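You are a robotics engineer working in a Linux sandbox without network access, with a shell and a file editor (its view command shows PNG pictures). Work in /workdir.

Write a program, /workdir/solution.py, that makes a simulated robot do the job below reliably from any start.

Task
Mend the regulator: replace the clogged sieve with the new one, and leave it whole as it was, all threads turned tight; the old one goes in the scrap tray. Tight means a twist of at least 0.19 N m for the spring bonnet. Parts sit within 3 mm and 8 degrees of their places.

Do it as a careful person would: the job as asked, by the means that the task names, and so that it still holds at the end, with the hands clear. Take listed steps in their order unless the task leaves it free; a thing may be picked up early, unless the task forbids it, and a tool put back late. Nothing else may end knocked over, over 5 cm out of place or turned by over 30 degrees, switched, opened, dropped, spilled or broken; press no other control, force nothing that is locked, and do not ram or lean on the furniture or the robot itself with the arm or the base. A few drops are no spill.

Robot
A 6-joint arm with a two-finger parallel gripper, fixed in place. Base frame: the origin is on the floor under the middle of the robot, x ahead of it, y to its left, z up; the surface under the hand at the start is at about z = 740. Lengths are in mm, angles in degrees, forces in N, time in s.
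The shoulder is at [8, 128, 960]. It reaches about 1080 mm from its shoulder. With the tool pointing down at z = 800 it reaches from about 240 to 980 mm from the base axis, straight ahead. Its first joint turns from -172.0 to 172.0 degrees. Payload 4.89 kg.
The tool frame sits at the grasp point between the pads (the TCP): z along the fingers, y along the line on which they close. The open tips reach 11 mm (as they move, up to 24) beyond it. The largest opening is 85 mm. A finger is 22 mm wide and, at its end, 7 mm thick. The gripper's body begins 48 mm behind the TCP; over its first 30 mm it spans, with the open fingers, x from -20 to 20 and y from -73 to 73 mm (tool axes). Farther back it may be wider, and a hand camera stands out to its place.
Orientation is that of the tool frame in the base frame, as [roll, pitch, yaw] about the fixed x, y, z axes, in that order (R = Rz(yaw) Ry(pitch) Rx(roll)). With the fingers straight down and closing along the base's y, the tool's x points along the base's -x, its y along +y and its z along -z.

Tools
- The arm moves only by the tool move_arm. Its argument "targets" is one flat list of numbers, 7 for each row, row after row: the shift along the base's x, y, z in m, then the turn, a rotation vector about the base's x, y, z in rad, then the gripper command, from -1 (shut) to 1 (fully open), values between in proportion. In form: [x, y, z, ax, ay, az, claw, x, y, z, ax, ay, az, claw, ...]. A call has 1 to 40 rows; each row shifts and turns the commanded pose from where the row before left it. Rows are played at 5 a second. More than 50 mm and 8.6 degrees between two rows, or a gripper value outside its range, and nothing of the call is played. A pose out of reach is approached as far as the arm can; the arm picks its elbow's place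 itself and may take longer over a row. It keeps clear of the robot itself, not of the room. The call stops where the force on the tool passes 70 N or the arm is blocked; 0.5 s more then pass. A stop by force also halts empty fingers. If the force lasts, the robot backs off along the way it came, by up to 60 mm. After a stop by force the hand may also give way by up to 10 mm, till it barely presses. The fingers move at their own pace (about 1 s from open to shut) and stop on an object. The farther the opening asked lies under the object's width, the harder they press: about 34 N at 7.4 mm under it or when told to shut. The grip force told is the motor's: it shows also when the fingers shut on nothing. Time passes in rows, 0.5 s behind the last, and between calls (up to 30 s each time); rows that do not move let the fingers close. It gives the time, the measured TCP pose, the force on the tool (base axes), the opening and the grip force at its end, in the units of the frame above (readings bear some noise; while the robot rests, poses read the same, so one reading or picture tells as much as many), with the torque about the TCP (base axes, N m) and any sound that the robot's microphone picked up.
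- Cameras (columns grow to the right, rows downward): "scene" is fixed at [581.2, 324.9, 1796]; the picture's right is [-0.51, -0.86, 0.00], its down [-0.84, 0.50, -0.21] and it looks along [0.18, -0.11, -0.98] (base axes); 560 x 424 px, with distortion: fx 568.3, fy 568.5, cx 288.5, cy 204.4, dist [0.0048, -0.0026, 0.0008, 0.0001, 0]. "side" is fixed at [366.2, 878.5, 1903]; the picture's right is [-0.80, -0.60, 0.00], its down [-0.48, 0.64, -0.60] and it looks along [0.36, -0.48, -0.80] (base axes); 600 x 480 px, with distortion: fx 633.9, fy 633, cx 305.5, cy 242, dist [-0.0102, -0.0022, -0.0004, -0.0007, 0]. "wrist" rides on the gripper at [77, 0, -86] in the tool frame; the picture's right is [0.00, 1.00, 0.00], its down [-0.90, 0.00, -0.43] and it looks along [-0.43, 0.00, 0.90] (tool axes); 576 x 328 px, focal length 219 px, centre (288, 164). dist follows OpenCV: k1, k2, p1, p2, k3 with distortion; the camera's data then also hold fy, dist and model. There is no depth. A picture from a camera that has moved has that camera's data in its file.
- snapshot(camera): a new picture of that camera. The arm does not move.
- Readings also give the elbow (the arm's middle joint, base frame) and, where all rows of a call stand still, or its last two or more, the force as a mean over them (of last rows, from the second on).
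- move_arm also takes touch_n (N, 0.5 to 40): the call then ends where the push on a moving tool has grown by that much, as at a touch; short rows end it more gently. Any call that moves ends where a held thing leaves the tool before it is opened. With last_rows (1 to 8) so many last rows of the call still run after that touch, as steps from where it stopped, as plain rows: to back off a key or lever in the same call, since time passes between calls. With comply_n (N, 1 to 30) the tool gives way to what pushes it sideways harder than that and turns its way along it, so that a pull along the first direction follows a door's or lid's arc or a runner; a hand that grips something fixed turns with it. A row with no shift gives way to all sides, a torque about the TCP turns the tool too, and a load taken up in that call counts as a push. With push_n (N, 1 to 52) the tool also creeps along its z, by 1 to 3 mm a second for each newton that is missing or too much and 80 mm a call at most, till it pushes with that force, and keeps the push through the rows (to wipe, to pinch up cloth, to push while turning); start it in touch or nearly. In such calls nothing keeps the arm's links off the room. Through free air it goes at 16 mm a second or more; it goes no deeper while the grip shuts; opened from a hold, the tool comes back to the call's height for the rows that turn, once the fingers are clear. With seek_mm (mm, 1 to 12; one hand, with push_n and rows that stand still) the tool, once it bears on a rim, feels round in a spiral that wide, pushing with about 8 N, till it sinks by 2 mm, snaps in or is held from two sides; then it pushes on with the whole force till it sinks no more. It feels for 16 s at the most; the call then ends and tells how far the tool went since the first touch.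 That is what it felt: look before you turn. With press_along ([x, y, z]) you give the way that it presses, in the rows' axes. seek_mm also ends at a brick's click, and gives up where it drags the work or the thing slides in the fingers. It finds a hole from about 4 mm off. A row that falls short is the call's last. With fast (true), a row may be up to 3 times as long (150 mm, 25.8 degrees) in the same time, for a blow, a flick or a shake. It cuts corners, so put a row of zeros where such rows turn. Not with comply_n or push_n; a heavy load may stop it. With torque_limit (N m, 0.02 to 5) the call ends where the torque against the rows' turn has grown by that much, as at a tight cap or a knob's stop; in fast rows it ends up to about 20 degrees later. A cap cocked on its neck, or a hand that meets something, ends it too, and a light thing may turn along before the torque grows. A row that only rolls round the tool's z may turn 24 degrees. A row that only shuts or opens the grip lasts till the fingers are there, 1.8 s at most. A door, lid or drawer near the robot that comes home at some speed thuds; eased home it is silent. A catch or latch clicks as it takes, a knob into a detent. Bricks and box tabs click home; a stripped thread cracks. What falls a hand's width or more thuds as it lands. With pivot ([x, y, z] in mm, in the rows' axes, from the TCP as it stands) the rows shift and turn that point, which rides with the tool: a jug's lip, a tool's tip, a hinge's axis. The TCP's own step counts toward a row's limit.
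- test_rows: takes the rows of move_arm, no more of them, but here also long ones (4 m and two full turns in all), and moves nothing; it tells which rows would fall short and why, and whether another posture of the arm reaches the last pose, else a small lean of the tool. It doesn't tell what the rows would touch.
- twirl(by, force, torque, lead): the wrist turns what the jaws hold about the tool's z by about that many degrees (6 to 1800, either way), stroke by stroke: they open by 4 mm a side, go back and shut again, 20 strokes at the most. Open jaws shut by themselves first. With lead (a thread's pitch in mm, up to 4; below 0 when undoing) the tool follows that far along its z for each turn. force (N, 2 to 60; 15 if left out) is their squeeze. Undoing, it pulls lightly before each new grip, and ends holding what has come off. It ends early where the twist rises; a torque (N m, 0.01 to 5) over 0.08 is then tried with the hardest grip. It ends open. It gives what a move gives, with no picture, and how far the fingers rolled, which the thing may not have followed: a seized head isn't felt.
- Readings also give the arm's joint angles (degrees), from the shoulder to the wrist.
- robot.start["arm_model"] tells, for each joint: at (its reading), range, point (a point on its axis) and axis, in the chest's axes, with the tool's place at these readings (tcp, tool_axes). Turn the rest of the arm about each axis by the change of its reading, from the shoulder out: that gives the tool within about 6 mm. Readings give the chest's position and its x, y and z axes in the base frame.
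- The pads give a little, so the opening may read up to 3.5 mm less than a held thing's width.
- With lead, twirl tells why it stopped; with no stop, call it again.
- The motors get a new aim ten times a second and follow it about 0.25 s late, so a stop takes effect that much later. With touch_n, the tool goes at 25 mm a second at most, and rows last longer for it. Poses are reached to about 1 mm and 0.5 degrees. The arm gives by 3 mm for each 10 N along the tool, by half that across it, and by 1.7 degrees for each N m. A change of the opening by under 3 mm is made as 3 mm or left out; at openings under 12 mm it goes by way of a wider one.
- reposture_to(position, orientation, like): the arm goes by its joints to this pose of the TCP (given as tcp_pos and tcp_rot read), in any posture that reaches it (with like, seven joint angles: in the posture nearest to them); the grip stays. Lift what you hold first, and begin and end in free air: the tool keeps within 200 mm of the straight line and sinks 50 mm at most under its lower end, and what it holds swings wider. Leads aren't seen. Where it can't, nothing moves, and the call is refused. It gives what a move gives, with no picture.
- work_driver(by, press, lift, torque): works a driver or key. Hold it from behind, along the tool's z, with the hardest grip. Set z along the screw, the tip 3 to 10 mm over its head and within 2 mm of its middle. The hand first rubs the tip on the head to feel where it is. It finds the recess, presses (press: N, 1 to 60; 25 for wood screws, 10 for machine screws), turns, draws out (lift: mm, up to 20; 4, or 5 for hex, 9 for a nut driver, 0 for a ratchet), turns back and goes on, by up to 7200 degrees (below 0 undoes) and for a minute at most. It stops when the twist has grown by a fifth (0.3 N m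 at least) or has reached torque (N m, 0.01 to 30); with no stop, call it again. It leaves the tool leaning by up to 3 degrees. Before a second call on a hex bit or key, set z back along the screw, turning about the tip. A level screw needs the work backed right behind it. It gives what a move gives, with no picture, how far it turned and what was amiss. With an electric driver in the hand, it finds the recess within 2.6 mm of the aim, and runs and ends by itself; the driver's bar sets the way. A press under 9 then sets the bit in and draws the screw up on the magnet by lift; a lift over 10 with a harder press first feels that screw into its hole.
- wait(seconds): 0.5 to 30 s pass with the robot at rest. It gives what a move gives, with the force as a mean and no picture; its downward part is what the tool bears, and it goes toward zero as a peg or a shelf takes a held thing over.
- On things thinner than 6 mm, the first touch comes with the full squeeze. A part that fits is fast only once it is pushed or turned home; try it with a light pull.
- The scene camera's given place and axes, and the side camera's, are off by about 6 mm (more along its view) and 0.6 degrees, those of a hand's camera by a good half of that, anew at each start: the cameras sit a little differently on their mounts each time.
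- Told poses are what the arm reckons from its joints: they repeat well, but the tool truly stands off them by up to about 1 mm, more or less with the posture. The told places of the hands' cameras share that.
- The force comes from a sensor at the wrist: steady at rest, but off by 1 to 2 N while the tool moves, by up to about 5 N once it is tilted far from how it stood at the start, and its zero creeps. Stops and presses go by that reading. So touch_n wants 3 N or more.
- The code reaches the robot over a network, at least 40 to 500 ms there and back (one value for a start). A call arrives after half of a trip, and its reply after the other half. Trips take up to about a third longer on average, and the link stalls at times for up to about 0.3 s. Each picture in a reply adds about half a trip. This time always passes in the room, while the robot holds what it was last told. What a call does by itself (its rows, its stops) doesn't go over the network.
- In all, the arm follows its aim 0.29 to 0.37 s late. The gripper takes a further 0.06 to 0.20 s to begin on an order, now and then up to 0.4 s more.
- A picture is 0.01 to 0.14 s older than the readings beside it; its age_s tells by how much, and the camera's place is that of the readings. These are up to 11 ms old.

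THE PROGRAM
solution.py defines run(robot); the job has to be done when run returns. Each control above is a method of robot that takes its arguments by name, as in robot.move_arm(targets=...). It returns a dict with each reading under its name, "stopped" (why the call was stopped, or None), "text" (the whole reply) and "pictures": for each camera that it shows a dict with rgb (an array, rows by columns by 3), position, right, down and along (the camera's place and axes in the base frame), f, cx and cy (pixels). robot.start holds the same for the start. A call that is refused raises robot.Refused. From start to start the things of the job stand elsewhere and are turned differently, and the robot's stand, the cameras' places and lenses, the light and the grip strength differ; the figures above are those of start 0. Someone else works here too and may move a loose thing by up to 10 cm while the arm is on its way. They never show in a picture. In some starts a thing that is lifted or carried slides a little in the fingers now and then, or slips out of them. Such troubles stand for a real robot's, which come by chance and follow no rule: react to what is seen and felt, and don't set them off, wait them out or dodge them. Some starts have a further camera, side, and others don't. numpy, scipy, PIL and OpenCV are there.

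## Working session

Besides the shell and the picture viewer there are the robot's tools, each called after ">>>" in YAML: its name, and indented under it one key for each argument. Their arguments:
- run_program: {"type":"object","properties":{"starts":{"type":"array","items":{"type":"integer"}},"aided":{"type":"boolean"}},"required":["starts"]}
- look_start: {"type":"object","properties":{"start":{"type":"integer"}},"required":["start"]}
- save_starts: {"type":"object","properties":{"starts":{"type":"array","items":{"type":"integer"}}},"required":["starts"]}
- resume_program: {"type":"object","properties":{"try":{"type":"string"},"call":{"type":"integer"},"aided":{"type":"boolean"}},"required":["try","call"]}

Start 0 reads:
time_s: 0.0
tcp_pos: [467.8, 308.7, 1182.5]
tcp_rot: [-180.0, 0.0, 179.9]
contact_force: [0.0, 0.0, 0.0]
wrist_torque: [0.0, 0.0, 0.0]
gripper_width: 85.3
grip_force: 0.1
joint angles: [21.9, 0.5, 0.0, 83.8, 84.3, 90.0, 22.0]
elbow: [60.9, 8.2, 1385.1]
chest position: [-0.0, -0.1, 960.2]
chest axes: [[1.0, 0.0, 0.0], [0.0, 1.0, 0.0], [0.0, 0.0, 1.0]]
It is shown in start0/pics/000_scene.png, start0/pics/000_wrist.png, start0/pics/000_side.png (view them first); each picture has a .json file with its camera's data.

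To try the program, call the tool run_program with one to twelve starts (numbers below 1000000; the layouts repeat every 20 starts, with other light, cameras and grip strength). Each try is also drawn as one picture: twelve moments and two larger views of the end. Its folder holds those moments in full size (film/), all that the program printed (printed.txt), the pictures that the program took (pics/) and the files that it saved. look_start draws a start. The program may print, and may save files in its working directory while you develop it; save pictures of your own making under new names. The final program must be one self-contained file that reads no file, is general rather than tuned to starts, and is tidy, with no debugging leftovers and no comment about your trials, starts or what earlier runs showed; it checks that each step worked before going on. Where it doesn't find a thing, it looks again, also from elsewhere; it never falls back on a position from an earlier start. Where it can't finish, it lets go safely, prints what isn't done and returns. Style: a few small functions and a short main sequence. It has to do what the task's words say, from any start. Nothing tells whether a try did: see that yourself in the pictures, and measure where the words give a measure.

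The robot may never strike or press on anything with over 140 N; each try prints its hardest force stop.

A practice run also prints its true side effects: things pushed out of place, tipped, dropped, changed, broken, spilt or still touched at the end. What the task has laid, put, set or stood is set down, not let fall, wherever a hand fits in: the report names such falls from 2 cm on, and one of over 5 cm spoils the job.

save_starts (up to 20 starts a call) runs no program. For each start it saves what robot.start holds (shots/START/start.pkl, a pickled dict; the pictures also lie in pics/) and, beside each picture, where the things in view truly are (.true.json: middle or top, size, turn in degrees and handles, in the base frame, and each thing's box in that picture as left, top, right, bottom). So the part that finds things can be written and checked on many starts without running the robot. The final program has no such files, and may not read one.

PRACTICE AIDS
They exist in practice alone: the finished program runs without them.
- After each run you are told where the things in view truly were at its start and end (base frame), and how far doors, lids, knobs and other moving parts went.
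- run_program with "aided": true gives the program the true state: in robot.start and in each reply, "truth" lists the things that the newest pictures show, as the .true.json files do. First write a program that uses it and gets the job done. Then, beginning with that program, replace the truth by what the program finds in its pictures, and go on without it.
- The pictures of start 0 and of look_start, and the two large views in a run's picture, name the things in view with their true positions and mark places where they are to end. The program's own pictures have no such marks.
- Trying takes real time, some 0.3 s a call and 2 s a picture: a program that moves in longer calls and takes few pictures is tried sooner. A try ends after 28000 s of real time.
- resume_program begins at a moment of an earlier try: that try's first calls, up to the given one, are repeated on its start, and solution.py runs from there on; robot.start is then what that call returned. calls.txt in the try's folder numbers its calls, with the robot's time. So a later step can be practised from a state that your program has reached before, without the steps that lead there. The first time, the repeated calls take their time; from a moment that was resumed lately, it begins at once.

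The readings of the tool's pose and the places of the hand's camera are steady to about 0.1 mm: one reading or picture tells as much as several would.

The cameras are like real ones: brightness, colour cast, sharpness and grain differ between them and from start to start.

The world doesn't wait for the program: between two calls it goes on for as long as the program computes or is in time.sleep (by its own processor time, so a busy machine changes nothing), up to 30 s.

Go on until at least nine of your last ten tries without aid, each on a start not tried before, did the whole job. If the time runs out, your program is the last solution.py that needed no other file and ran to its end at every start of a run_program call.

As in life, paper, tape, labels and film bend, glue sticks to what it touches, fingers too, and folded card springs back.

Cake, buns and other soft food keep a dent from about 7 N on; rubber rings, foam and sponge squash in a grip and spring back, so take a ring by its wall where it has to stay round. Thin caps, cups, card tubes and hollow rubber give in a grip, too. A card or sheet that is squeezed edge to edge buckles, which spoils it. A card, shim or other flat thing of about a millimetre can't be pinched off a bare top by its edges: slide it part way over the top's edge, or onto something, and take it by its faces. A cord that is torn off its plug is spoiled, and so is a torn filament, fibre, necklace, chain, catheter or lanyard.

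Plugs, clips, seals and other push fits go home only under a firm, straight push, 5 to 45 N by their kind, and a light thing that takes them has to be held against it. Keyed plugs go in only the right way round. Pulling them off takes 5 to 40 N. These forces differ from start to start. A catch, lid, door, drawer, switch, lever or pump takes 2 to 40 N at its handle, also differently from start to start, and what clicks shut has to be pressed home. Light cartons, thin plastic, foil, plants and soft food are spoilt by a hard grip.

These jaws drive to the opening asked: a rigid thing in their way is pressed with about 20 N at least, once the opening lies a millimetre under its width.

```bash
cd /workdir; ls -laR . | head -50; cat start0/pics/*.json; nproc; free -g; python3 -c "import cv2, numpy, scipy; print(cv2.__version__, numpy.__version__, scipy.__version__)"
```

```text
.:
total 16
drwxr-xr-x  4 agent agent 4096 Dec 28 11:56 .
drwxr-xr-x 22 root  root  4096 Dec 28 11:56 ..
drwxr-xr-x  2 agent agent 4096 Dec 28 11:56 pics
drwxr-xr-x  3 agent agent 4096 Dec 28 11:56 start0

./pics:
total 8
drwxr-xr-x 2 agent agent 4096 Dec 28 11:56 .
drwxr-xr-x 4 agent agent 4096 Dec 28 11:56 ..

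./start0:
total 12
drwxr-xr-x 3 agent agent 4096 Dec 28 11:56 .
drwxr-xr-x 4 agent agent 4096 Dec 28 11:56 ..
drwxr-xr-x 2 agent agent 4096 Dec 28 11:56 pics

./start0/pics:
total 1044
drwxr-xr-x 2 agent agent   4096 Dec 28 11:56 .
drwxr-xr-x 3 agent agent   4096 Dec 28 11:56 ..
-rw-r--r-- 1 agent agent    274 Jan  1  1970 000_scene.json
-rw-r--r-- 1 agent agent 327904 Jan  1  1970 000_scene.png
-rw-r--r-- 1 agent agent    278 Jan  1  1970 000_side.json
-rw-r--r-- 1 agent agent 460697 Jan  1  1970 000_side.png
-rw-r--r-- 1 agent agent    191 Jan  1  1970 000_wrist.json
-rw-r--r-- 1 agent agent 251461 Jan  1  1970 000_wrist.png
{"position": [581.2, 324.9, 1796.0], "right": [-0.5134, -0.8581, 0.0], "down": [-0.8396, 0.5023, -0.207], "along": [0.1776, -0.1063, -0.9783], "f": 568.3, "cx": 288.5, "cy": 204.4, "fy": 568.5, "dist": [0.0048, -0.0026, 0.0008, 0.0001, 0], "model": "radial", "age_s": 0.111}{"position": [366.2, 878.5, 1903.0], "right": [-0.7977, -0.6031, 0.0], "down": [-0.4807, 0.6358, -0.6039], "along": [0.3642, -0.4817, -0.7971], "f": 633.9, "cx": 305.5, "cy": 242.0, "fy": 633.0, "dist": [-0.0102, -0.0022, -0.0004, -0.0007, 0], "model": "radial", "age_s": 0.073}{"position": [390.9, 309.2, 1268.6], "right": [0.0016, 1.0, 0.0016], "down": [0.902, -0.0021, 0.4319], "along": [0.4319, 0.0008, -0.902], "f": 218.7, "cx": 288.0, "cy": 164.0, "age_s": 0.022}2
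               total        used        free      shared  buff/cache   available
Mem:               3           0           3           0           0           3
Swap:              0           0           0
4.12.0 2.3.5 1.16.1
```

View /workdir/start0/pics/000_scene.png

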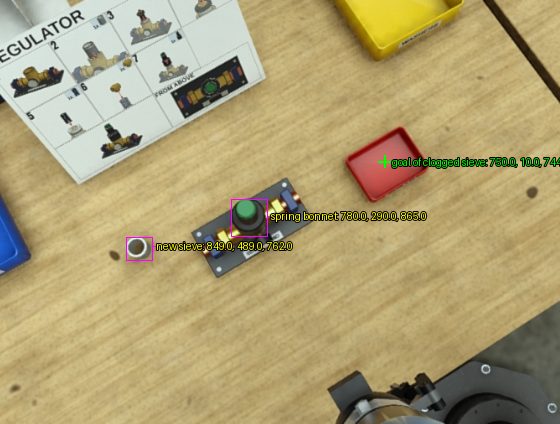

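View /workdir/start0/pics/000_wrist.png

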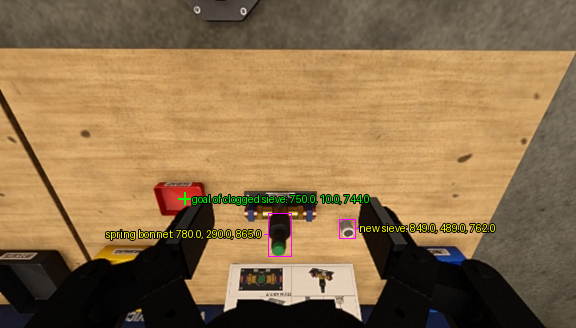

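View /workdir/start0/pics/000_side.png

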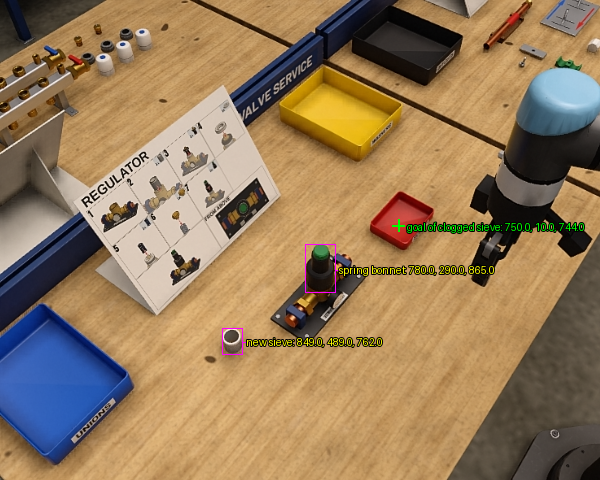

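>>> save_starts:
  starts: [0,1,2,3,4,5,6,7,8,9,10,11,12,13,14,15,16,17,18,19]

```text
shots/0: start.pkl, pics/000_scene.true.json, pics/000_wrist.true.json, pics/000_side.true.json
shots/1: start.pkl, pics/000_scene.true.json, pics/000_wrist.true.json, pics/000_side.true.json
shots/2: start.pkl, pics/000_scene.true.json, pics/000_wrist.true.json, pics/000_side.true.json
shots/3: start.pkl, pics/000_scene.true.json, pics/000_wrist.true.json, pics/000_side.true.json
shots/4: start.pkl, pics/000_scene.true.json, pics/000_wrist.true.json, pics/000_side.true.json
shots/5: start.pkl, pics/000_scene.true.json, pics/000_wrist.true.json, pics/000_side.true.json
shots/6: start.pkl, pics/000_scene.true.json, pics/000_wrist.true.json, pics/000_side.true.json
shots/7: start.pkl, pics/000_scene.true.json, pics/000_wrist.true.json, pics/000_side.true.json
shots/8: start.pkl, pics/000_scene.true.json, pics/000_wrist.true.json, pics/000_side.true.json
shots/9: start.pkl, pics/000_scene.true.json, pics/000_wrist.true.json, pics/000_side.true.json
shots/10: start.pkl, pics/000_scene.true.json, pics/000_wrist.true.json, pics/000_side.true.json
shots/11: start.pkl, pics/000_scene.true.json, pics/000_wrist.true.json, pics/000_side.true.json
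shots/12: start.pkl, pics/000_scene.true.json, pics/000_wrist.true.json, pics/000_side.true.json
shots/13: start.pkl, pics/000_scene.true.json, pics/000_wrist.true.json, pics/000_side.true.json
shots/14: start.pkl, pics/000_scene.true.json, pics/000_wrist.true.json, pics/000_side.true.json
shots/15: start.pkl, pics/000_scene.true.json, pics/000_wrist.true.json, pics/000_side.true.json
shots/16: start.pkl, pics/000_scene.true.json, pics/000_wrist.true.json, pics/000_side.true.json
shots/17: start.pkl, pics/000_scene.true.json, pics/000_wrist.true.json, pics/000_side.true.json
shots/18: start.pkl, pics/000_scene.true.json, pics/000_wrist.true.json, pics/000_side.true.json
shots/19: start.pkl, pics/000_scene.true.json, pics/000_wrist.true.json, pics/000_side.true.json
```

```bash
cd /workdir; ls -R shots | head -30; cat shots/0/pics/*.true.json; python3 -c "
import pickle
d=pickle.load(open('shots/0/start.pkl','rb'))
for k,v in d.items():
    if k!='pictures': print(k,':',v)
print({k:list(v.keys()) for k,v in d['pictures'].items()})
"
```

```text
shots:
0
1
10
11
12
13
14
15
16
17
18
19
2
3
4
5
6
7
8
9

shots/0:
pics
start.pkl

shots/0/pics:
000_scene.json
000_scene.png
000_scene.true.json
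{"time_s": 0.0, "things": [{"name": "new sieve", "centre": [849.0, 489.0, 762.0], "size": [35.0, 35.0, 45.0], "yaw": -90.0, "tilt": 0, "foot_top_z": [740.0, 785.0], "box": [126, 237, 152, 260]}, {"name": "spring bonnet", "centre": [780.0, 290.0, 865.0], "size": [57.0, 57.0, 104.0], "yaw": -90.0, "tilt": 0, "foot_top_z": [813.0, 917.0], "box": [231, 199, 267, 236]}, {"name": "scrap", "top": [750.0, 10.0, 744.0], "size": [124.0, 94.0], "yaw": -90.0}]}{"time_s": 0.0, "things": [{"name": "new sieve", "centre": [849.0, 489.0, 762.0], "size": [35.0, 35.0, 45.0], "yaw": -90.0, "tilt": 0, "foot_top_z": [740.0, 785.0], "box": [222, 328, 242, 354]}, {"name": "spring bonnet", "centre": [780.0, 290.0, 865.0], "size": [57.0, 57.0, 104.0], "yaw": -90.0, "tilt": 0, "foot_top_z": [813.0, 917.0], "box": [305, 244, 335, 292]}, {"name": "scrap", "top": [750.0, 10.0, 744.0], "size": [124.0, 94.0], "yaw": -90.0}]}{"time_s": 0.0, "things": [{"name": "new sieve", "centre": [849.0, 489.0, 762.0], "size": [35.0, 35.0, 45.0], "yaw": -90.0, "tilt": 0, "foot_top_z": [740.0, 785.0], "box": [339, 219, 355, 238]}, {"name": "spring bonnet", "centre": [780.0, 290.0, 865.0], "size": [57.0, 57.0, 104.0], "yaw": -90.0, "tilt": 0, "foot_top_z": [813.0, 917.0], "box": [268, 213, 291, 256]}, {"name": "scrap", "top": [750.0, 10.0, 744.0], "size": [124.0, 94.0], "yaw": -90.0}]}stopped : None
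text : time_s: 0.0
tcp_pos: [467.8, 308.7, 1182.5]
tcp_rot: [-180.0, 0.0, 179.9]
contact_force: [0.0, 0.0, 0.0]
wrist_torque: [0.0, 0.0, 0.0]
gripper_width: 85.3
grip_force: 0.1
joint angles: [21.9, 0.5, 0.0, 83.8, 84.3, 90.0, 22.0]
elbow: [60.9, 8.2, 1385.1]
chest position: [-0.0, -0.1, 960.2]
chest axes: [[1.0, 0.0, 0.0], [0.0, 1.0, 0.0], [0.0, 0.0, 1.0]]
time_s : 0.0
tcp_pos : [467.8, 308.7, 1182.5]
tcp_rot : [-180.0, 0.0, 179.9]
contact_force : [0.0, 0.0, 0.0]
wrist_torque : [0.0, 0.0, 0.0]
gripper_width : 85.3
grip_force : 0.1
joint angles : [21.9, 0.5, 0.0, 83.8, 84.3, 90.0, 22.0]
elbow : [60.9, 8.2, 1385.1]
chest position : [-0.0, -0.1, 960.2]
chest axes : [[1.0, 0.0, 0.0], [0.0, 1.0, 0.0], [0.0, 0.0, 1.0]]
arm_model : {'at': [21.94, 0.47, 0.0, 83.76, 84.27, 90.01, 22.0], 'range': [[-170.0, 170.0], [-95.0, 112.0], [0.0, 0.0], [2.0, 164.0], [-66.0, 273.0], [-170.0, 170.0], [-175.0, 175.0]], 'point': [[60.0, 0.0, 0.0], [8.4, 128.0, 0.0], [8.4, 128.0, 0.0], [60.6, 7.8, 425.0], [422.4, 153.6, 464.4], [374.9, 271.3, 464.4], [467.7, 308.7, 364.5]], 'axis': [[0.0, 0.0, 1.0], [-0.3737, 0.9275, 0.0], [0.0, 0.0, 0.0], [-0.3737, 0.9275, 0.0], [0.3737, -0.9275, 0.0], [-0.9275, -0.3737, -0.0008], [0.0008, 0.0002, -1.0]], 'slides': [False, False, False, False, False, False, False], 'tcp': [467.9, 308.8, 222.4], 'tool_axes': [[-1.0, 0.001, -0.0008], [0.001, 1.0, 0.0002], [0.0008, 0.0002, -1.0]]}
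{'scene': ['position', 'right', 'down', 'along', 'f', 'cx', 'cy', 'fy', 'dist', 'model', 'age_s', 'rgb'], 'wrist': ['position', 'right', 'down', 'along', 'f', 'cx', 'cy', 'age_s', 'rgb'], 'side': ['position', 'right', 'down', 'along', 'f', 'cx', 'cy', 'fy', 'dist', 'model', 'age_s', 'rgb']}
```

```bash
cd /workdir; mkdir -p v; cat > lst.py <<'E'
import pickle, json, numpy as np, cv2
for s in range(20):
    d=pickle.load(open(f'shots/{s}/start.pkl','rb'))
    th={}
    for c in d['pictures']:
        for t in json.load(open(f'shots/{s}/pics/000_{c}.true.json'))['things']:
            th[t['name']]=t
    print(s,d['tcp_pos'],d['tcp_rot'],d['chest position'],{c:p['rgb'].shape[:2] for c,p in d['pictures'].items()}, d['pictures']['wrist']['f'],d['pictures']['scene']['position'])
    for n,t in th.items(): print('    ',n,t.get('centre',t.get('top')),t['size'],t['yaw'],t.get('foot_top_z'))
ims=[cv2.resize(cv2.imread(f'shots/{s}/pics/000_scene.png'),(480,360)) for s in range(20)]
cv2.imwrite('v/scenes.png',np.vstack([np.hstack(ims[i*4:i*4+4]) for i in range(5)]))
ims=[cv2.resize(cv2.imread(f'shots/{s}/pics/000_wrist.png'),(480,274)) for s in range(20)]
cv2.imwrite('v/wrists.png',np.vstack([np.hstack(ims[i*4:i*4+4]) for i in range(5)]))
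E
python3 lst.py
```

```text
0 [467.8, 308.7, 1182.5] [-180.0, 0.0, 179.9] [-0.0, -0.1, 960.2] {'scene': (424, 560), 'wrist': (328, 576), 'side': (480, 600)} 218.7 [ 581.2  324.9 1796. ]
     new sieve [849.0, 489.0, 762.0] [35.0, 35.0, 45.0] -90.0 [740.0, 785.0]
     spring bonnet [780.0, 290.0, 865.0] [57.0, 57.0, 104.0] -90.0 [813.0, 917.0]
     scrap [750.0, 10.0, 744.0] [124.0, 94.0] -90.0 None
1 [525.3, 195.5, 1113.3] [-180.0, 0.0, 179.9] [-0.2, -0.0, 960.0] {'scene': (424, 560), 'wrist': (328, 576), 'side': (480, 600)} 218.7 [ 516.1  433.7 1777.3]
     new sieve [737.0, 724.0, 762.0] [35.0, 35.0, 45.0] -175.0 [740.0, 785.0]
     spring bonnet [730.0, 440.0, 865.0] [57.0, 57.0, 104.0] -90.0 [813.0, 917.0]
     scrap [700.0, 160.0, 744.0] [124.0, 94.0] -90.0 None
     scrap tray [700.0, 160.0, 755.0] [130.0, 100.0, 30.0] -90.0 [740.0, 770.0]
2 [569.5, -146.0, 1169.8] [180.0, 0.0, -180.0] [-0.0, -0.1, 960.0] {'scene': (424, 560), 'wrist': (328, 576), 'side': (480, 600)} 218.7 [ 399.8  514.3 1862.1]
     new sieve [634.0, 567.0, 762.0] [35.0, 35.0, 45.0] -115.0 [740.0, 785.0]
     spring bonnet [680.0, 390.0, 865.0] [57.0, 57.0, 104.0] -90.0 [813.0, 917.0]
     scrap [650.0, 110.0, 744.0] [124.0, 94.0] -90.0 None
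3 [394.7, 483.2, 1113.8] [180.0, 0.0, -180.0] [0.1, -0.0, 960.1] {'scene': (424, 560), 'wrist': (328, 576), 'side': (480, 600)} 218.7 [ 392.1  513.9 1781.9]
     new sieve [539.0, 440.0, 762.0] [35.0, 35.0, 45.0] -80.0 [740.0, 785.0]
     spring bonnet [680.0, 290.0, 865.0] [57.0, 57.0, 104.0] -90.0 [813.0, 917.0]
     scrap [650.0, 10.0, 744.0] [124.0, 94.0] -90.0 None
4 [553.5, -90.4, 1149.5] [-179.8, 0.1, 180.0] [0.1, 0.1, 960.0] {'scene': (424, 560), 'wrist': (328, 576), 'side': (480, 600)} 218.7 [ 568.   455.3 1809.3]
     new sieve [688.0, 526.0, 762.0] [35.0, 35.0, 45.0] -65.0 [740.0, 785.0]
     spring bonnet [730.0, 390.0, 865.0] [57.0, 57.0, 104.0] -90.0 [813.0, 917.0]
     scrap [700.0, 110.0, 744.0] [124.0, 94.0] -90.0 None
5 [545.3, -130.9, 1190.7] [-180.0, 0.0, 180.0] [-0.0, -0.1, 960.0] {'scene': (424, 560), 'wrist': (328, 576), 'side': (480, 600)} 218.7 [ 379.6  434.3 1812. ]
     new sieve [712.0, 624.0, 762.0] [35.0, 35.0, 45.0] 141.0 [740.0, 785.0]
     spring bonnet [730.0, 390.0, 865.0] [57.0, 57.0, 104.0] -90.0 [813.0, 917.0]
     scrap [700.0, 110.0, 744.0] [124.0, 94.0] -90.0 None
6 [403.3, -186.3, 1140.1] [-179.9, 0.0, 180.0] [-0.1, -0.0, 960.2] {'scene': (424, 560), 'wrist': (328, 576), 'side': (480, 600)} 218.7 [ 320.4  391.3 1805.1]
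     new sieve [483.0, 246.0, 762.0] [35.0, 35.0, 45.0] -130.0 [740.0, 785.0]
     spring bonnet [680.0, 290.0, 865.0] [57.0, 57.0, 104.0] -90.0 [813.0, 917.0]
     scrap [650.0, 10.0, 744.0] [124.0, 94.0] -90.0 None
7 [530.5, -182.0, 1134.5] [-179.9, 0.2, 179.9] [-0.0, 0.2, 960.0] {'scene': (424, 560), 'wrist': (328, 576), 'side': (480, 600)} 218.7 [ 417.9  375.3 1836.4]
     new sieve [766.0, 602.0, 762.0] [35.0, 35.0, 45.0] -114.0 [740.0, 785.0]
     spring bonnet [730.0, 290.0, 865.0] [57.0, 57.0, 104.0] -90.0 [813.0, 917.0]
     scrap [700.0, 10.0, 744.0] [124.0, 94.0] -90.0 None
8 [437.8, 349.4, 1177.4] [-180.0, 0.0, 180.0] [0.1, 0.1, 959.9] {'scene': (424, 560), 'wrist': (328, 576), 'side': (480, 600)} 218.7 [ 370.5  544.6 1762.3]
     new sieve [573.0, 696.0, 762.0] [35.0, 35.0, 45.0] 85.0 [740.0, 785.0]
     spring bonnet [780.0, 340.0, 865.0] [57.0, 57.0, 104.0] -90.0 [813.0, 917.0]
     scrap [750.0, 60.0, 744.0] [124.0, 94.0] -90.0 None
9 [521.9, 84.3, 1122.2] [179.9, 0.0, 180.0] [0.0, -0.1, 959.9] {'scene': (424, 560), 'wrist': (328, 576), 'side': (480, 600)} 218.7 [ 350.6  366.7 1722.9]
     new sieve [605.0, 608.0, 762.0] [35.0, 35.0, 45.0] -44.0 [740.0, 785.0]
     spring bonnet [680.0, 390.0, 865.0] [57.0, 57.0, 104.0] -90.0 [813.0, 917.0]
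     scrap [650.0, 110.0, 744.0] [124.0, 94.0] -90.0 None
     scrap tray [650.0, 110.0, 755.0] [130.0, 100.0, 30.0] -90.0 [740.0, 770.0]
10 [409.1, 166.6, 1185.2] [180.0, 0.0, 180.0] [0.0, -0.1, 960.0] {'scene': (424, 560), 'wrist': (328, 576), 'side': (480, 600)} 218.7 [ 593.   434.3 1851.6]
     new sieve [633.0, 781.0, 762.0] [35.0, 35.0, 45.0] 168.0 [740.0, 785.0]
     spring bonnet [680.0, 490.0, 865.0] [57.0, 57.0, 104.0] -90.0 [813.0, 917.0]
     scrap [650.0, 210.0, 744.0] [124.0, 94.0] -90.0 None
11 [252.2, 379.7, 1178.8] [-180.0, 0.0, 180.0] [-0.1, -0.1, 960.0] {'scene': (424, 560), 'wrist': (328, 576), 'side': (480, 600)} 218.7 [ 430.2  461.4 1867.4]
     new sieve [516.0, 395.0, 762.0] [35.0, 35.0, 45.0] 5.0 [740.0, 785.0]
     spring bonnet [680.0, 390.0, 865.0] [57.0, 57.0, 104.0] -90.0 [813.0, 917.0]
     scrap [650.0, 110.0, 744.0] [124.0, 94.0] -90.0 None
12 [369.0, 468.0, 1139.4] [-179.9, -0.1, -179.9] [-0.0, -0.1, 959.9] {'scene': (424, 560), 'wrist': (328, 576), 'side': (480, 600)} 218.7 [ 504.7  310.1 1759.3]
     new sieve [527.0, 650.0, 762.0] [35.0, 35.0, 45.0] 115.0 [740.0, 785.0]
     spring bonnet [680.0, 590.0, 865.0] [57.0, 57.0, 104.0] -90.0 [813.0, 917.0]
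     scrap [650.0, 310.0, 744.0] [124.0, 94.0] -90.0 None
13 [430.5, 475.9, 1095.6] [180.0, 0.0, -180.0] [0.0, -0.3, 959.9] {'scene': (424, 560), 'wrist': (328, 576), 'side': (480, 600)} 218.7 [ 425.9  617.7 1764.1]
     new sieve [660.0, 617.0, 762.0] [35.0, 35.0, 45.0] 104.0 [740.0, 785.0]
     spring bonnet [730.0, 440.0, 865.0] [57.0, 57.0, 104.0] -90.0 [813.0, 917.0]
     scrap [700.0, 160.0, 744.0] [124.0, 94.0] -90.0 None
14 [537.8, -158.8, 1192.9] [180.0, 0.1, 180.0] [-0.0, 0.0, 960.0] {'scene': (424, 560), 'wrist': (328, 576), 'side': (480, 600)} 218.7 [ 409.1  310.6 1817.2]
     new sieve [698.0, 546.0, 762.0] [35.0, 35.0, 45.0] -50.0 [740.0, 785.0]
     spring bonnet [680.0, 390.0, 865.0] [57.0, 57.0, 104.0] -90.0 [813.0, 917.0]
     scrap [650.0, 110.0, 744.0] [124.0, 94.0] -90.0 None
15 [342.0, 311.6, 1124.2] [-180.0, 0.0, -180.0] [0.0, 0.2, 960.1] {'scene': (424, 560), 'wrist': (328, 576), 'side': (480, 600)} 218.7 [ 365.5  614.9 1802.5]
     new sieve [789.0, 584.0, 762.0] [35.0, 35.0, 45.0] -143.0 [740.0, 785.0]
     spring bonnet [680.0, 440.0, 865.0] [57.0, 57.0, 104.0] -90.0 [813.0, 917.0]
     scrap [650.0, 160.0, 744.0] [124.0, 94.0] -90.0 None
16 [430.5, 83.2, 1178.1] [-179.9, 0.0, -180.0] [0.3, 0.0, 960.0] {'scene': (424, 560), 'wrist': (328, 576), 'side': (480, 600)} 218.7 [ 483.9  573.8 1810.3]
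     new sieve [573.0, 682.0, 762.0] [35.0, 35.0, 45.0] -119.0 [740.0, 785.0]
     spring bonnet [680.0, 440.0, 865.0] [57.0, 57.0, 104.0] -90.0 [813.0, 917.0]
     scrap [650.0, 160.0, 744.0] [124.0, 94.0] -90.0 None
17 [552.4, -95.5, 1115.3] [-180.0, -0.1, 180.0] [-0.0, 0.1, 960.0] {'scene': (424, 560), 'wrist': (328, 576), 'side': (480, 600)} 218.7 [ 596.5  280.8 1850.3]
     new sieve [766.0, 533.0, 762.0] [35.0, 35.0, 45.0] -83.0 [740.0, 785.0]
     spring bonnet [730.0, 340.0, 865.0] [57.0, 57.0, 104.0] -90.0 [813.0, 917.0]
     scrap [700.0, 60.0, 744.0] [124.0, 94.0] -90.0 None
     scrap tray [700.0, 60.0, 755.0] [130.0, 100.0, 30.0] -90.0 [740.0, 770.0]
18 [423.1, 185.2, 1149.6] [180.0, 0.1, 180.0] [-0.0, -0.0, 960.0] {'scene': (424, 560), 'wrist': (328, 576), 'side': (480, 600)} 218.7 [ 572.8 -239.  1690.8]
     new sieve [751.0, 296.0, 762.0] [35.0, 35.0, 45.0] 139.0 [740.0, 785.0]
     spring bonnet [680.0, 190.0, 865.0] [57.0, 57.0, 104.0] -90.0 [813.0, 917.0]
     scrap [650.0, -90.0, 744.0] [124.0, 94.0] -90.0 None
19 [535.0, 126.5, 1100.1] [180.0, 0.0, 180.0] [-0.1, 0.0, 960.1] {'scene': (424, 560), 'wrist': (328, 576), 'side': (480, 600)} 218.7 [ 365.3  361.1 1777.7]
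     new sieve [442.0, 423.0, 762.0] [35.0, 35.0, 45.0] -116.0 [740.0, 785.0]
     spring bonnet [680.0, 390.0, 865.0] [57.0, 57.0, 104.0] -90.0 [813.0, 917.0]
     scrap [650.0, 110.0, 744.0] [124.0, 94.0] -90.0 None
     scrap tray [650.0, 110.0, 755.0] [130.0, 100.0, 30.0] -90.0 [740.0, 770.0]
```

View /workdir/v/scenes.png

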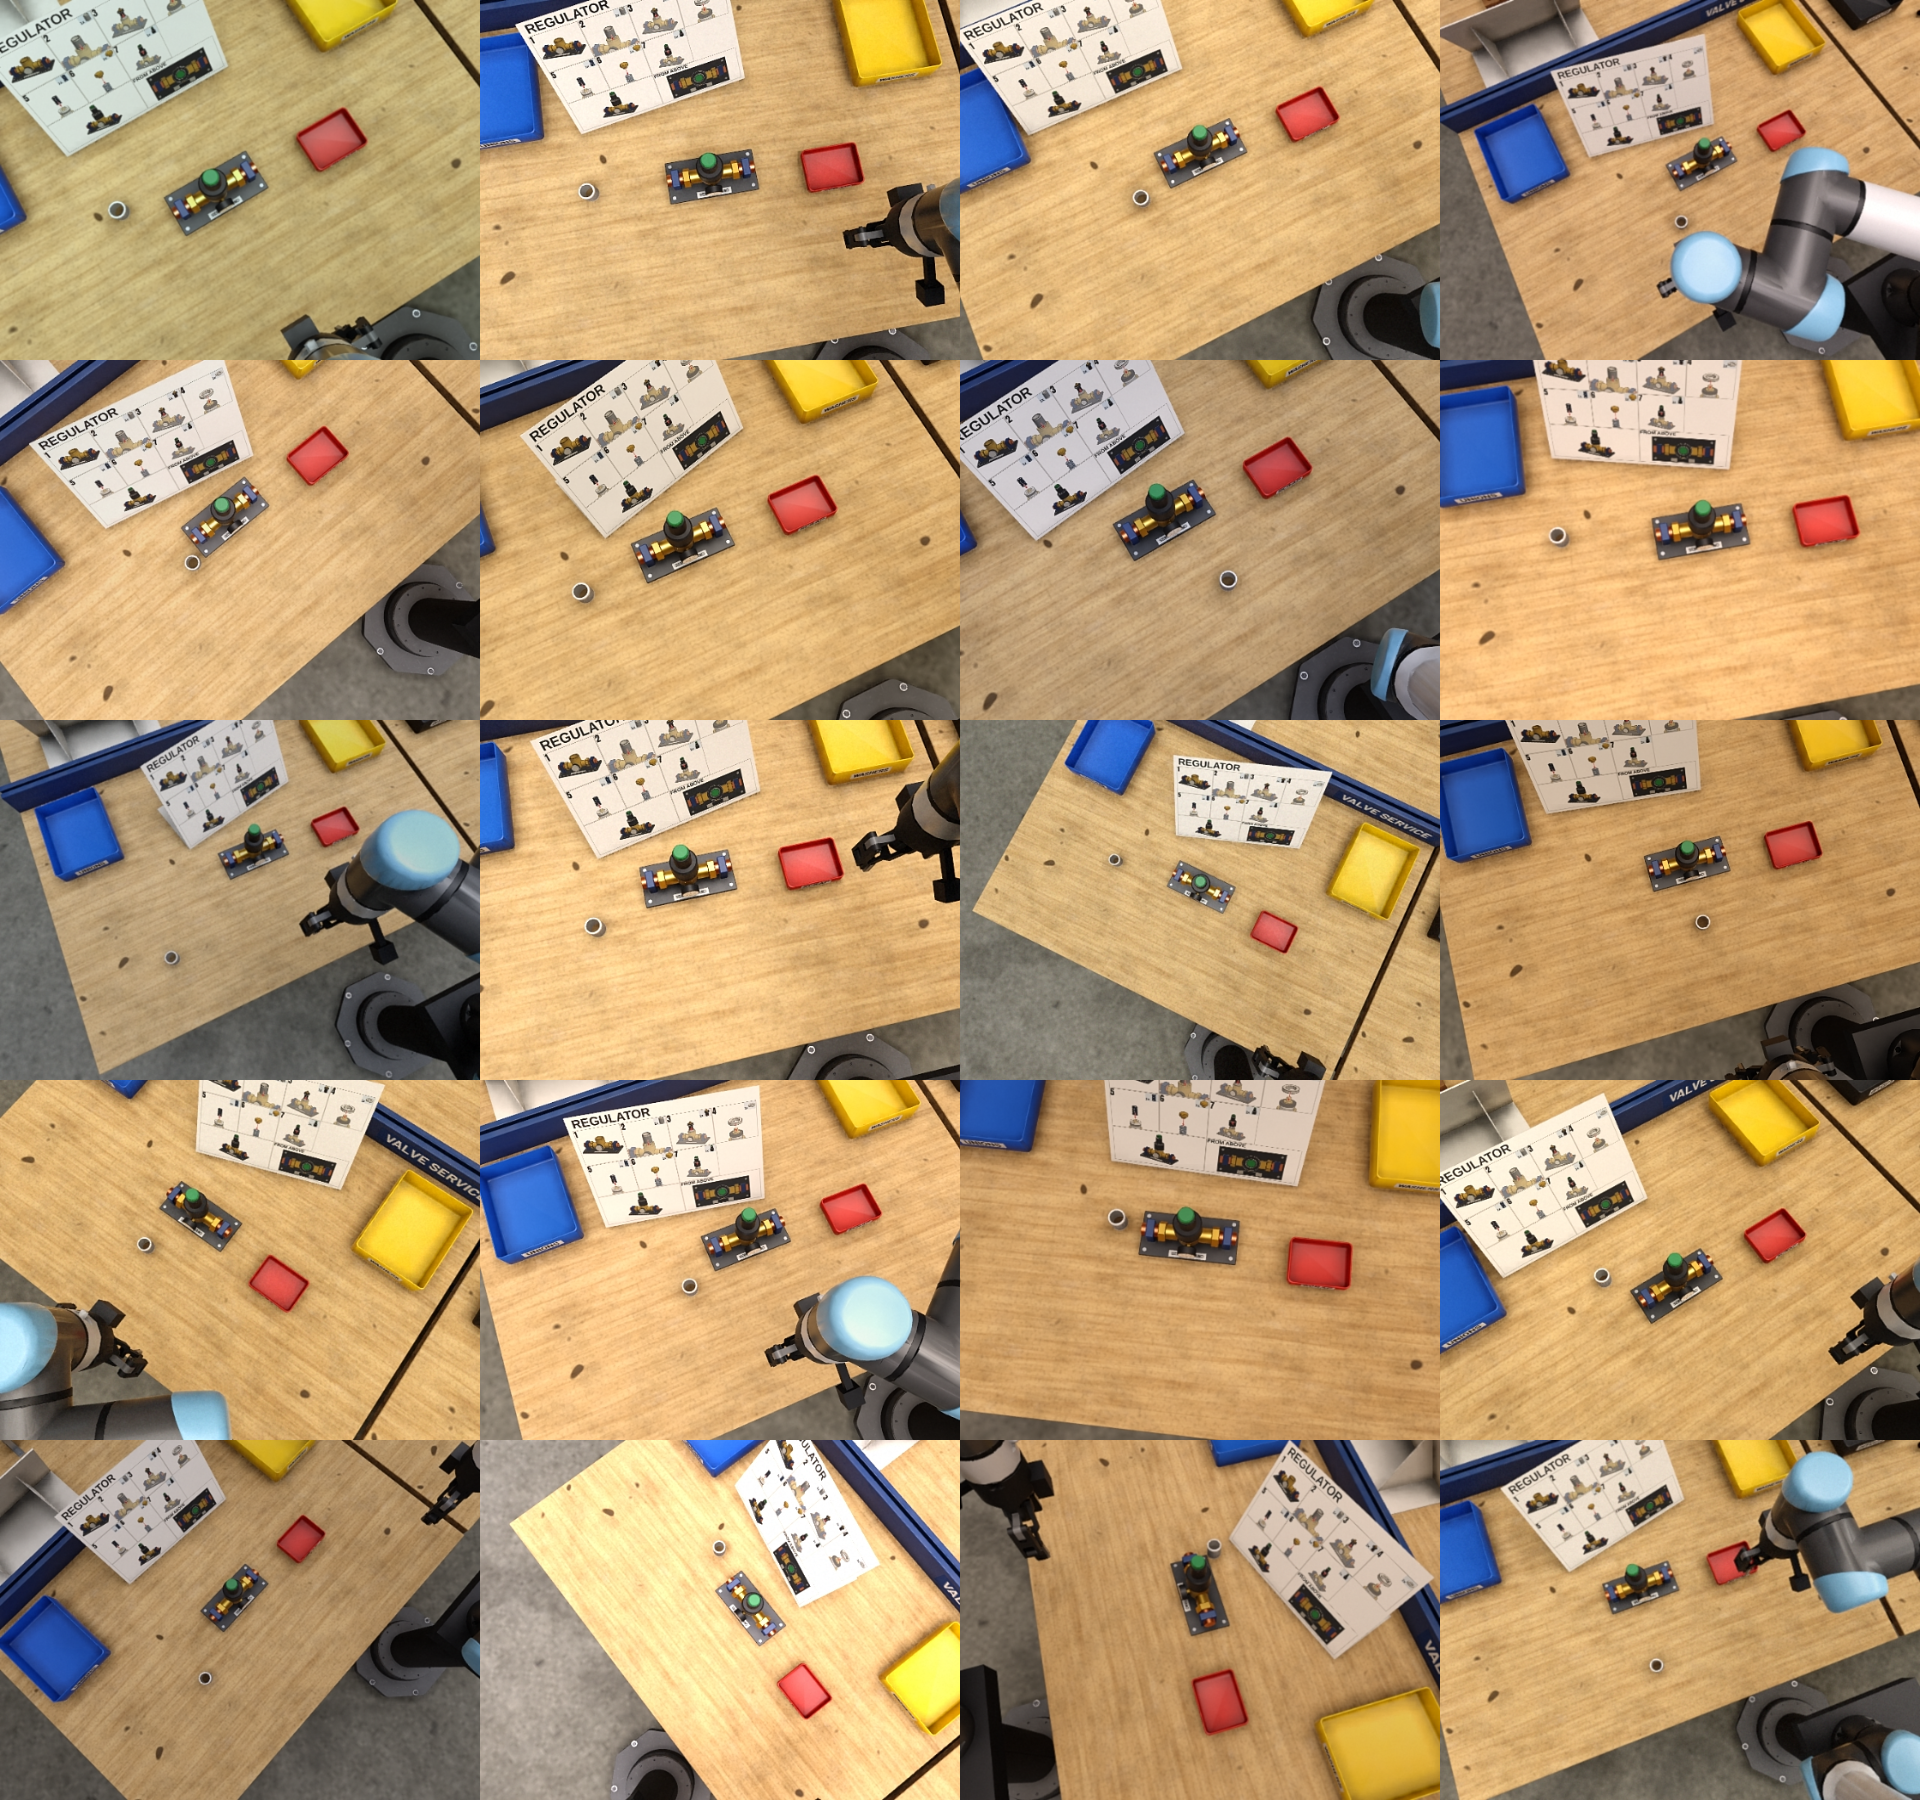

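View /workdir/v/wrists.png

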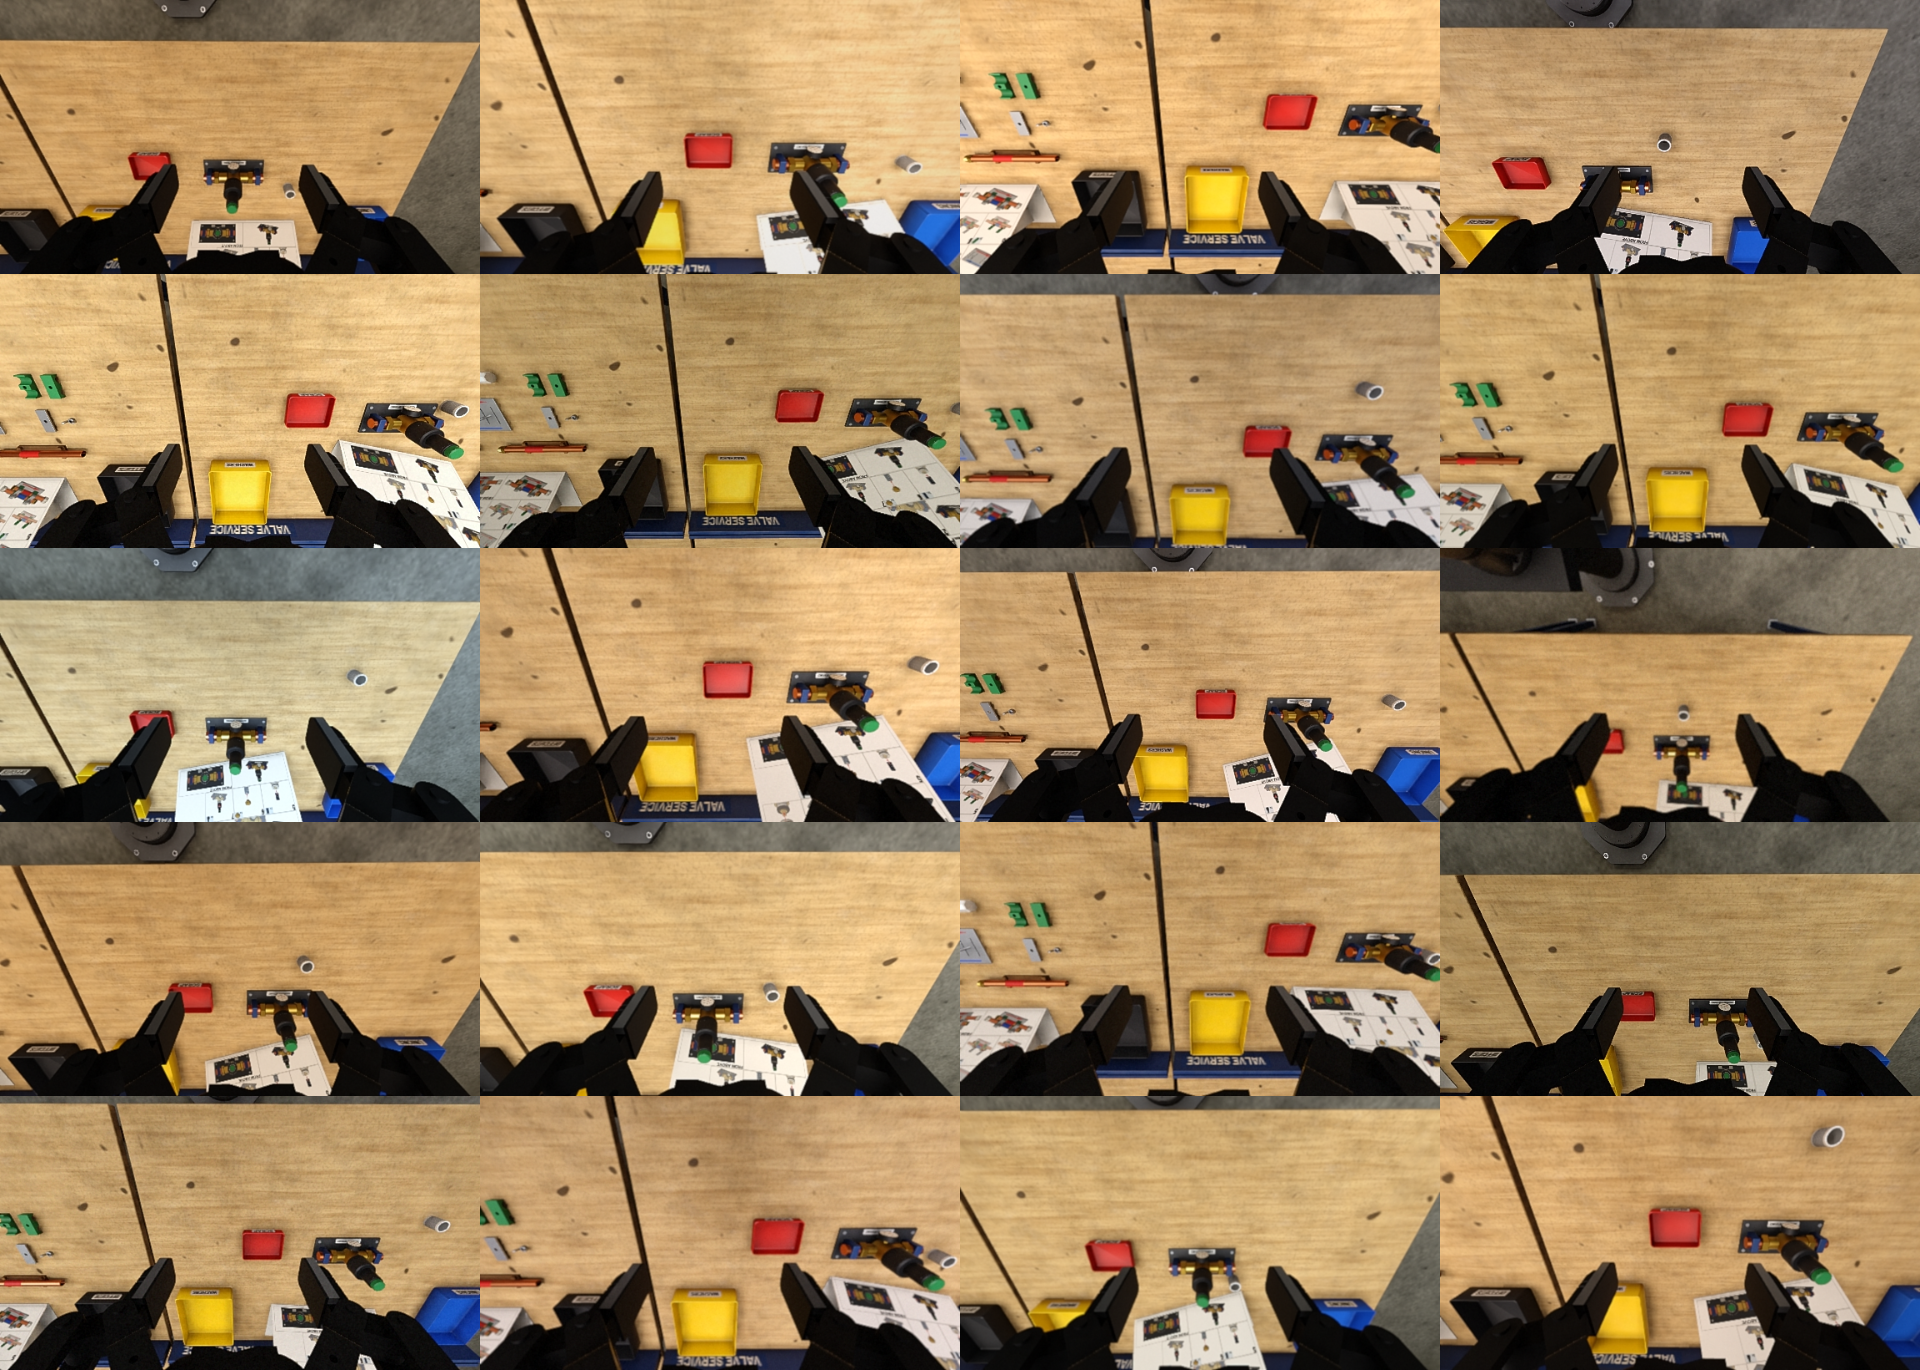

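```bash
cd /workdir; cat > lib.py <<'E'
import numpy as np, cv2, json
from scipy.spatial.transform import Rotation as Rot
def A(x): return np.asarray(x,float)
def ray(c,uv):
    uv=A(uv).reshape(-1,2)
    K=np.array([[c['f'],0,c['cx']],[0,c.get('fy',c['f']),c['cy']],[0,0,1]])
    n=cv2.undistortPoints(uv.reshape(-1,1,2),K,A(c.get('dist',[0]*5))).reshape(-1,2)
    return n[:,:1]*A(c['right'])+n[:,1:]*A(c['down'])+A(c['along'])
def onz(c,uv,z):
    d=ray(c,uv); p=A(c['position'])
    return p+d*((z-p[2])/d[:,2:])
def proj(c,P):
    P=A(P).reshape(-1,3)-A(c['position'])
    q=P@np.array([c['right'],c['down'],c['along']]).T
    K=np.array([[c['f'],0,c['cx']],[0,c.get('fy',c['f']),c['cy']],[0,0,1]])
    return cv2.projectPoints(q,np.zeros(3),np.zeros(3),K,A(c.get('dist',[0]*5)))[0].reshape(-1,2)
def load(p):
    c=json.load(open(p[:-4]+'.json')); c['rgb']=cv2.imread(p)[:,:,::-1].copy(); return c
def tri(cs,uvs):
    M=np.zeros((3,3));b=np.zeros(3)
    for c,uv in zip(cs,uvs):
        d=ray(c,uv)[0];d/=np.linalg.norm(d);Q=np.eye(3)-np.outer(d,d);M+=Q;b+=Q@A(c['position'])
    return np.linalg.solve(M,b)
E
python3 -c "
from lib import *
a=load('shots/0/pics/000_scene.png');b=load('shots/0/pics/000_side.png')
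print(onz(a,[[79,183],[266,77]],740), onz(b,[[156,314],[279,198]],740))
print(tri([a,b],[[79,183],[156,314]]),tri([a,b],[[266,77],[279,198]]))
"
cat > head.py <<'E'
import numpy as np, cv2
from scipy.spatial.transform import Rotation as Rot
def A(x): return np.asarray(x,float)
class Arm:
    def __init__(s,robot):
        s.r=robot; s.last=robot.start; s.p=A(s.last['tcp_pos']); s.R=Rot.from_euler('xyz',s.last['tcp_rot'],degrees=True); s.g=s.last['gripper_width']/85*2-1; s.g=min(s.g,1)
    def sync(s,res):
        s.last=res; s.p=A(res['tcp_pos']); s.R=Rot.from_euler('xyz',res['tcp_rot'],degrees=True); return res
    def go(s,p=None,R=None,g=None,step=40,hold=0,say=True,**kw):
        p=s.p if p is None else A(p); R=s.R if R is None else R
        if g is not None: s.g=g
        d=p-s.p; w=(R*s.R.inv()).as_rotvec()
        n=int(max(1,np.ceil(np.linalg.norm(d)/step),np.ceil(np.degrees(np.linalg.norm(w))/8)))
        rows=[list(d/n/1000)+list(w/n)+[s.g]]*n+[[0]*6+[s.g]]*hold
        res=s.r.move_arm(targets=[float(v) for r in rows for v in r],**kw)
        s.sync(res)
        if say: print('go',p.round(1),kw,'->',s.brief(res))
        return res
    def brief(s,res):
        return {k:res.get(k) for k in ('tcp_pos','tcp_rot','contact_force','wrist_torque','gripper_width','grip_force','stopped')}
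def down(yaw=0,tilt=0):
    # tilt>0: fingers lean forward (away from the camera side)
    return Rot.from_euler('z',yaw,degrees=True)*Rot.from_euler('y',-tilt,degrees=True)*Rot.from_euler('xyz',[180,0,180],degrees=True)
def mm(w): return w/85*2-1
def truth(res,name):
    for t in res['truth'] if isinstance(res['truth'],list) else res['truth']['things']:
        if t['name']==name: return t
E
cat head.py > solution.py; cat >> solution.py <<'E'
def run(robot):
    a=Arm(robot)
    print(robot.start['truth'])
    r=a.go([760,340,1050],down(0,25)); print(r['text']); print(r['pictures'].keys())
    robot.snapshot(camera='wrist')
    for y in (430,340,250):
        a.go([900,y,1000],down(0,5))
        robot.snapshot(camera='wrist')
    a.go([700,290,1000],down(0,0))
    a.go([700,290,900],down(0,30))
    robot.snapshot(camera='wrist')
    a.go([690,290,830],down(0,45))
    robot.snapshot(camera='wrist')
E
```

```text
[[1014.76955214  532.66407003  740.        ]
 [1018.76651557  115.35700446  740.        ]] [[1034.66712053  519.78899419  740.        ]
 [1029.92801462  107.37912066  740.        ]]
[1008.49448253  528.74701836  772.46313507] [1014.43655271  120.23106156  759.93245785]
```

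```bash
cd /workdir; cat head.py > solution.py; cat >> solution.py <<'E'
def run(robot):
    a=Arm(robot)
    print(robot.start['truth'])
    r=a.go([860,330,1050],down(0,25)); print(r['text']); print(r['pictures'].keys())
    for z,y in ((1000,430),(1000,320),(1000,210),(910,210),(910,320),(910,430)):
        a.go([980 if z>950 else 950,y,z],down(0,30))
        robot.snapshot(camera='wrist')
    a.go([900,430,1050],down(0,30))
    a.go([680,290,1050],down(0,0))
    a.go([700,290,900],down(0,30))
    robot.snapshot(camera='wrist')
    a.go([700,290,840],down(0,45))
    robot.snapshot(camera='wrist')
E
```

```text
(no output)
```

>>> run_program:
  starts: [0]
  aided: true

```text
start 0: the program ran to its end; ended at 23 s after 19 calls; force stops 0; side effects: none; picture: runs/002_start0/film.png
truly, at the start (base frame, mm): new sieve middle [849.0, 489.0, 762.0], turned -90.0 degrees; spring bonnet middle [780.0, 290.0, 865.0], turned -90.0 degrees; scrap top [750.0, 10.0, 744.0], turned -90.0 degrees
truly, at the end (base frame, mm): new sieve middle [849.0, 489.0, 762.0], turned -90.0 degrees; spring bonnet middle [780.0, 290.0, 865.0], turned -90.0 degrees; scrap top [750.0, 10.0, 744.0], turned -90.0 degrees; scrap tray middle [750.0, 10.0, 755.0], turned -90.0 degrees; regulator leaflet middle [1121.0, 325.0, 873.0], turned -89.0 degrees
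0]
elbow: [329.9, 81.2, 1277.9]
joints allow a turn about the tool's z of: [160.0, -180.0]
chest position: [-0.0, -0.1, 960.2]
chest axes: [[1.0, 0.0, 0.0], [0.0, 1.0, 0.0], [0.0, 0.0, 1.0]]
dict_keys([])
go [ 980.  430. 1000.] {} -> {'tcp_pos': [964.4, 417.8, 1006.4], 'tcp_rot': [179.7, 29.9, 179.9], 'contact_force': [-0.3, 1.9, -0.4], 'wrist_torque': [-0.25, -0.09, -0.13], 'gripper_width': 85.3, 'grip_force': 0.0, 'stopped': None}
go [ 980.  320. 1000.] {} -> {'tcp_pos': [980.0, 320.4, 999.7], 'tcp_rot': [179.6, 29.8, 179.9], 'contact_force': [-0.1, 2.1, -0.3], 'wrist_torque': [-0.29, -0.04, -0.13], 'gripper_width': 85.3, 'grip_force': 0.0, 'stopped': None}
go [ 980.  210. 1000.] {} -> {'tcp_pos': [980.4, 209.7, 999.8], 'tcp_rot': [-179.6, 30.1, -179.6], 'contact_force': [0.0, 2.1, -0.4], 'wrist_torque': [-0.29, -0.06, -0.14], 'gripper_width': 85.3, 'grip_force': 0.2, 'stopped': None}
go [950. 210. 910.] {} -> {'tcp_pos': [950.1, 209.9, 910.4], 'tcp_rot': [-180.0, 30.3, -179.8], 'contact_force': [0.4, 1.3, -0.7], 'wrist_torque': [-0.19, -0.02, -0.07], 'gripper_width': 85.3, 'grip_force': 0.1, 'stopped': None}
go [950. 320. 910.] {} -> {'tcp_pos': [949.8, 320.1, 910.4], 'tcp_rot': [179.7, 29.8, 179.5], 'contact_force': [-0.1, 1.4, -0.6], 'wrist_torque': [-0.21, -0.07, -0.1], 'gripper_width': 85.3, 'grip_force': 0.1, 'stopped': None}
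go [950. 430. 910.] {} -> {'tcp_pos': [949.8, 429.7, 909.7], 'tcp_rot': [-179.6, 29.9, -179.7], 'contact_force': [0.2, 1.2, -0.8], 'wrist_torque': [-0.18, -0.07, -0.07], 'gripper_width': 85.3, 'grip_force': 0.1, 'stopped': None}
go [ 900.  430. 1050.] {} -> {'tcp_pos': [900.0, 430.2, 1050.2], 'tcp_rot': [179.9, 30.2, 179.8], 'contact_force': [0.7, 1.5, -0.7], 'wrist_torque': [-0.21, 0.02, -0.1], 'gripper_width': 85.3, 'grip_force': 0.0, 'stopped': None}
go [ 680.  290. 1050.] {} -> {'tcp_pos': [680.4, 290.4, 1050.2], 'tcp_rot': [179.8, 0.2, 179.8], 'contact_force': [0.1, 0.3, 0.0], 'wrist_torque': [-0.05, 0.03, 0.01], 'gripper_width': 85.3, 'grip_force': 0.1, 'stopped': None}
go [700. 290. 900.] {} -> {'tcp_pos': [700.2, 289.7, 900.5], 'tcp_rot': [-179.9, 29.6, -179.8], 'contact_force': [0.3, 1.7, -0.5], 'wrist_torque': [-0.23, -0.03, -0.09], 'gripper_width': 85.3, 'grip_force': 0.0, 'stopped': None}
go [700. 290. 840.] {} -> {'tcp_pos': [700.8, 290.4, 839.7], 'tcp_rot': [-179.7, 45.3, -179.7], 'contact_force': [-0.4, 2.4, -0.5], 'wrist_torque': [-0.28, -0.12, -0.22], 'gripper_width': 85.3, 'grip_force': 0.0, 'stopped': None}
```

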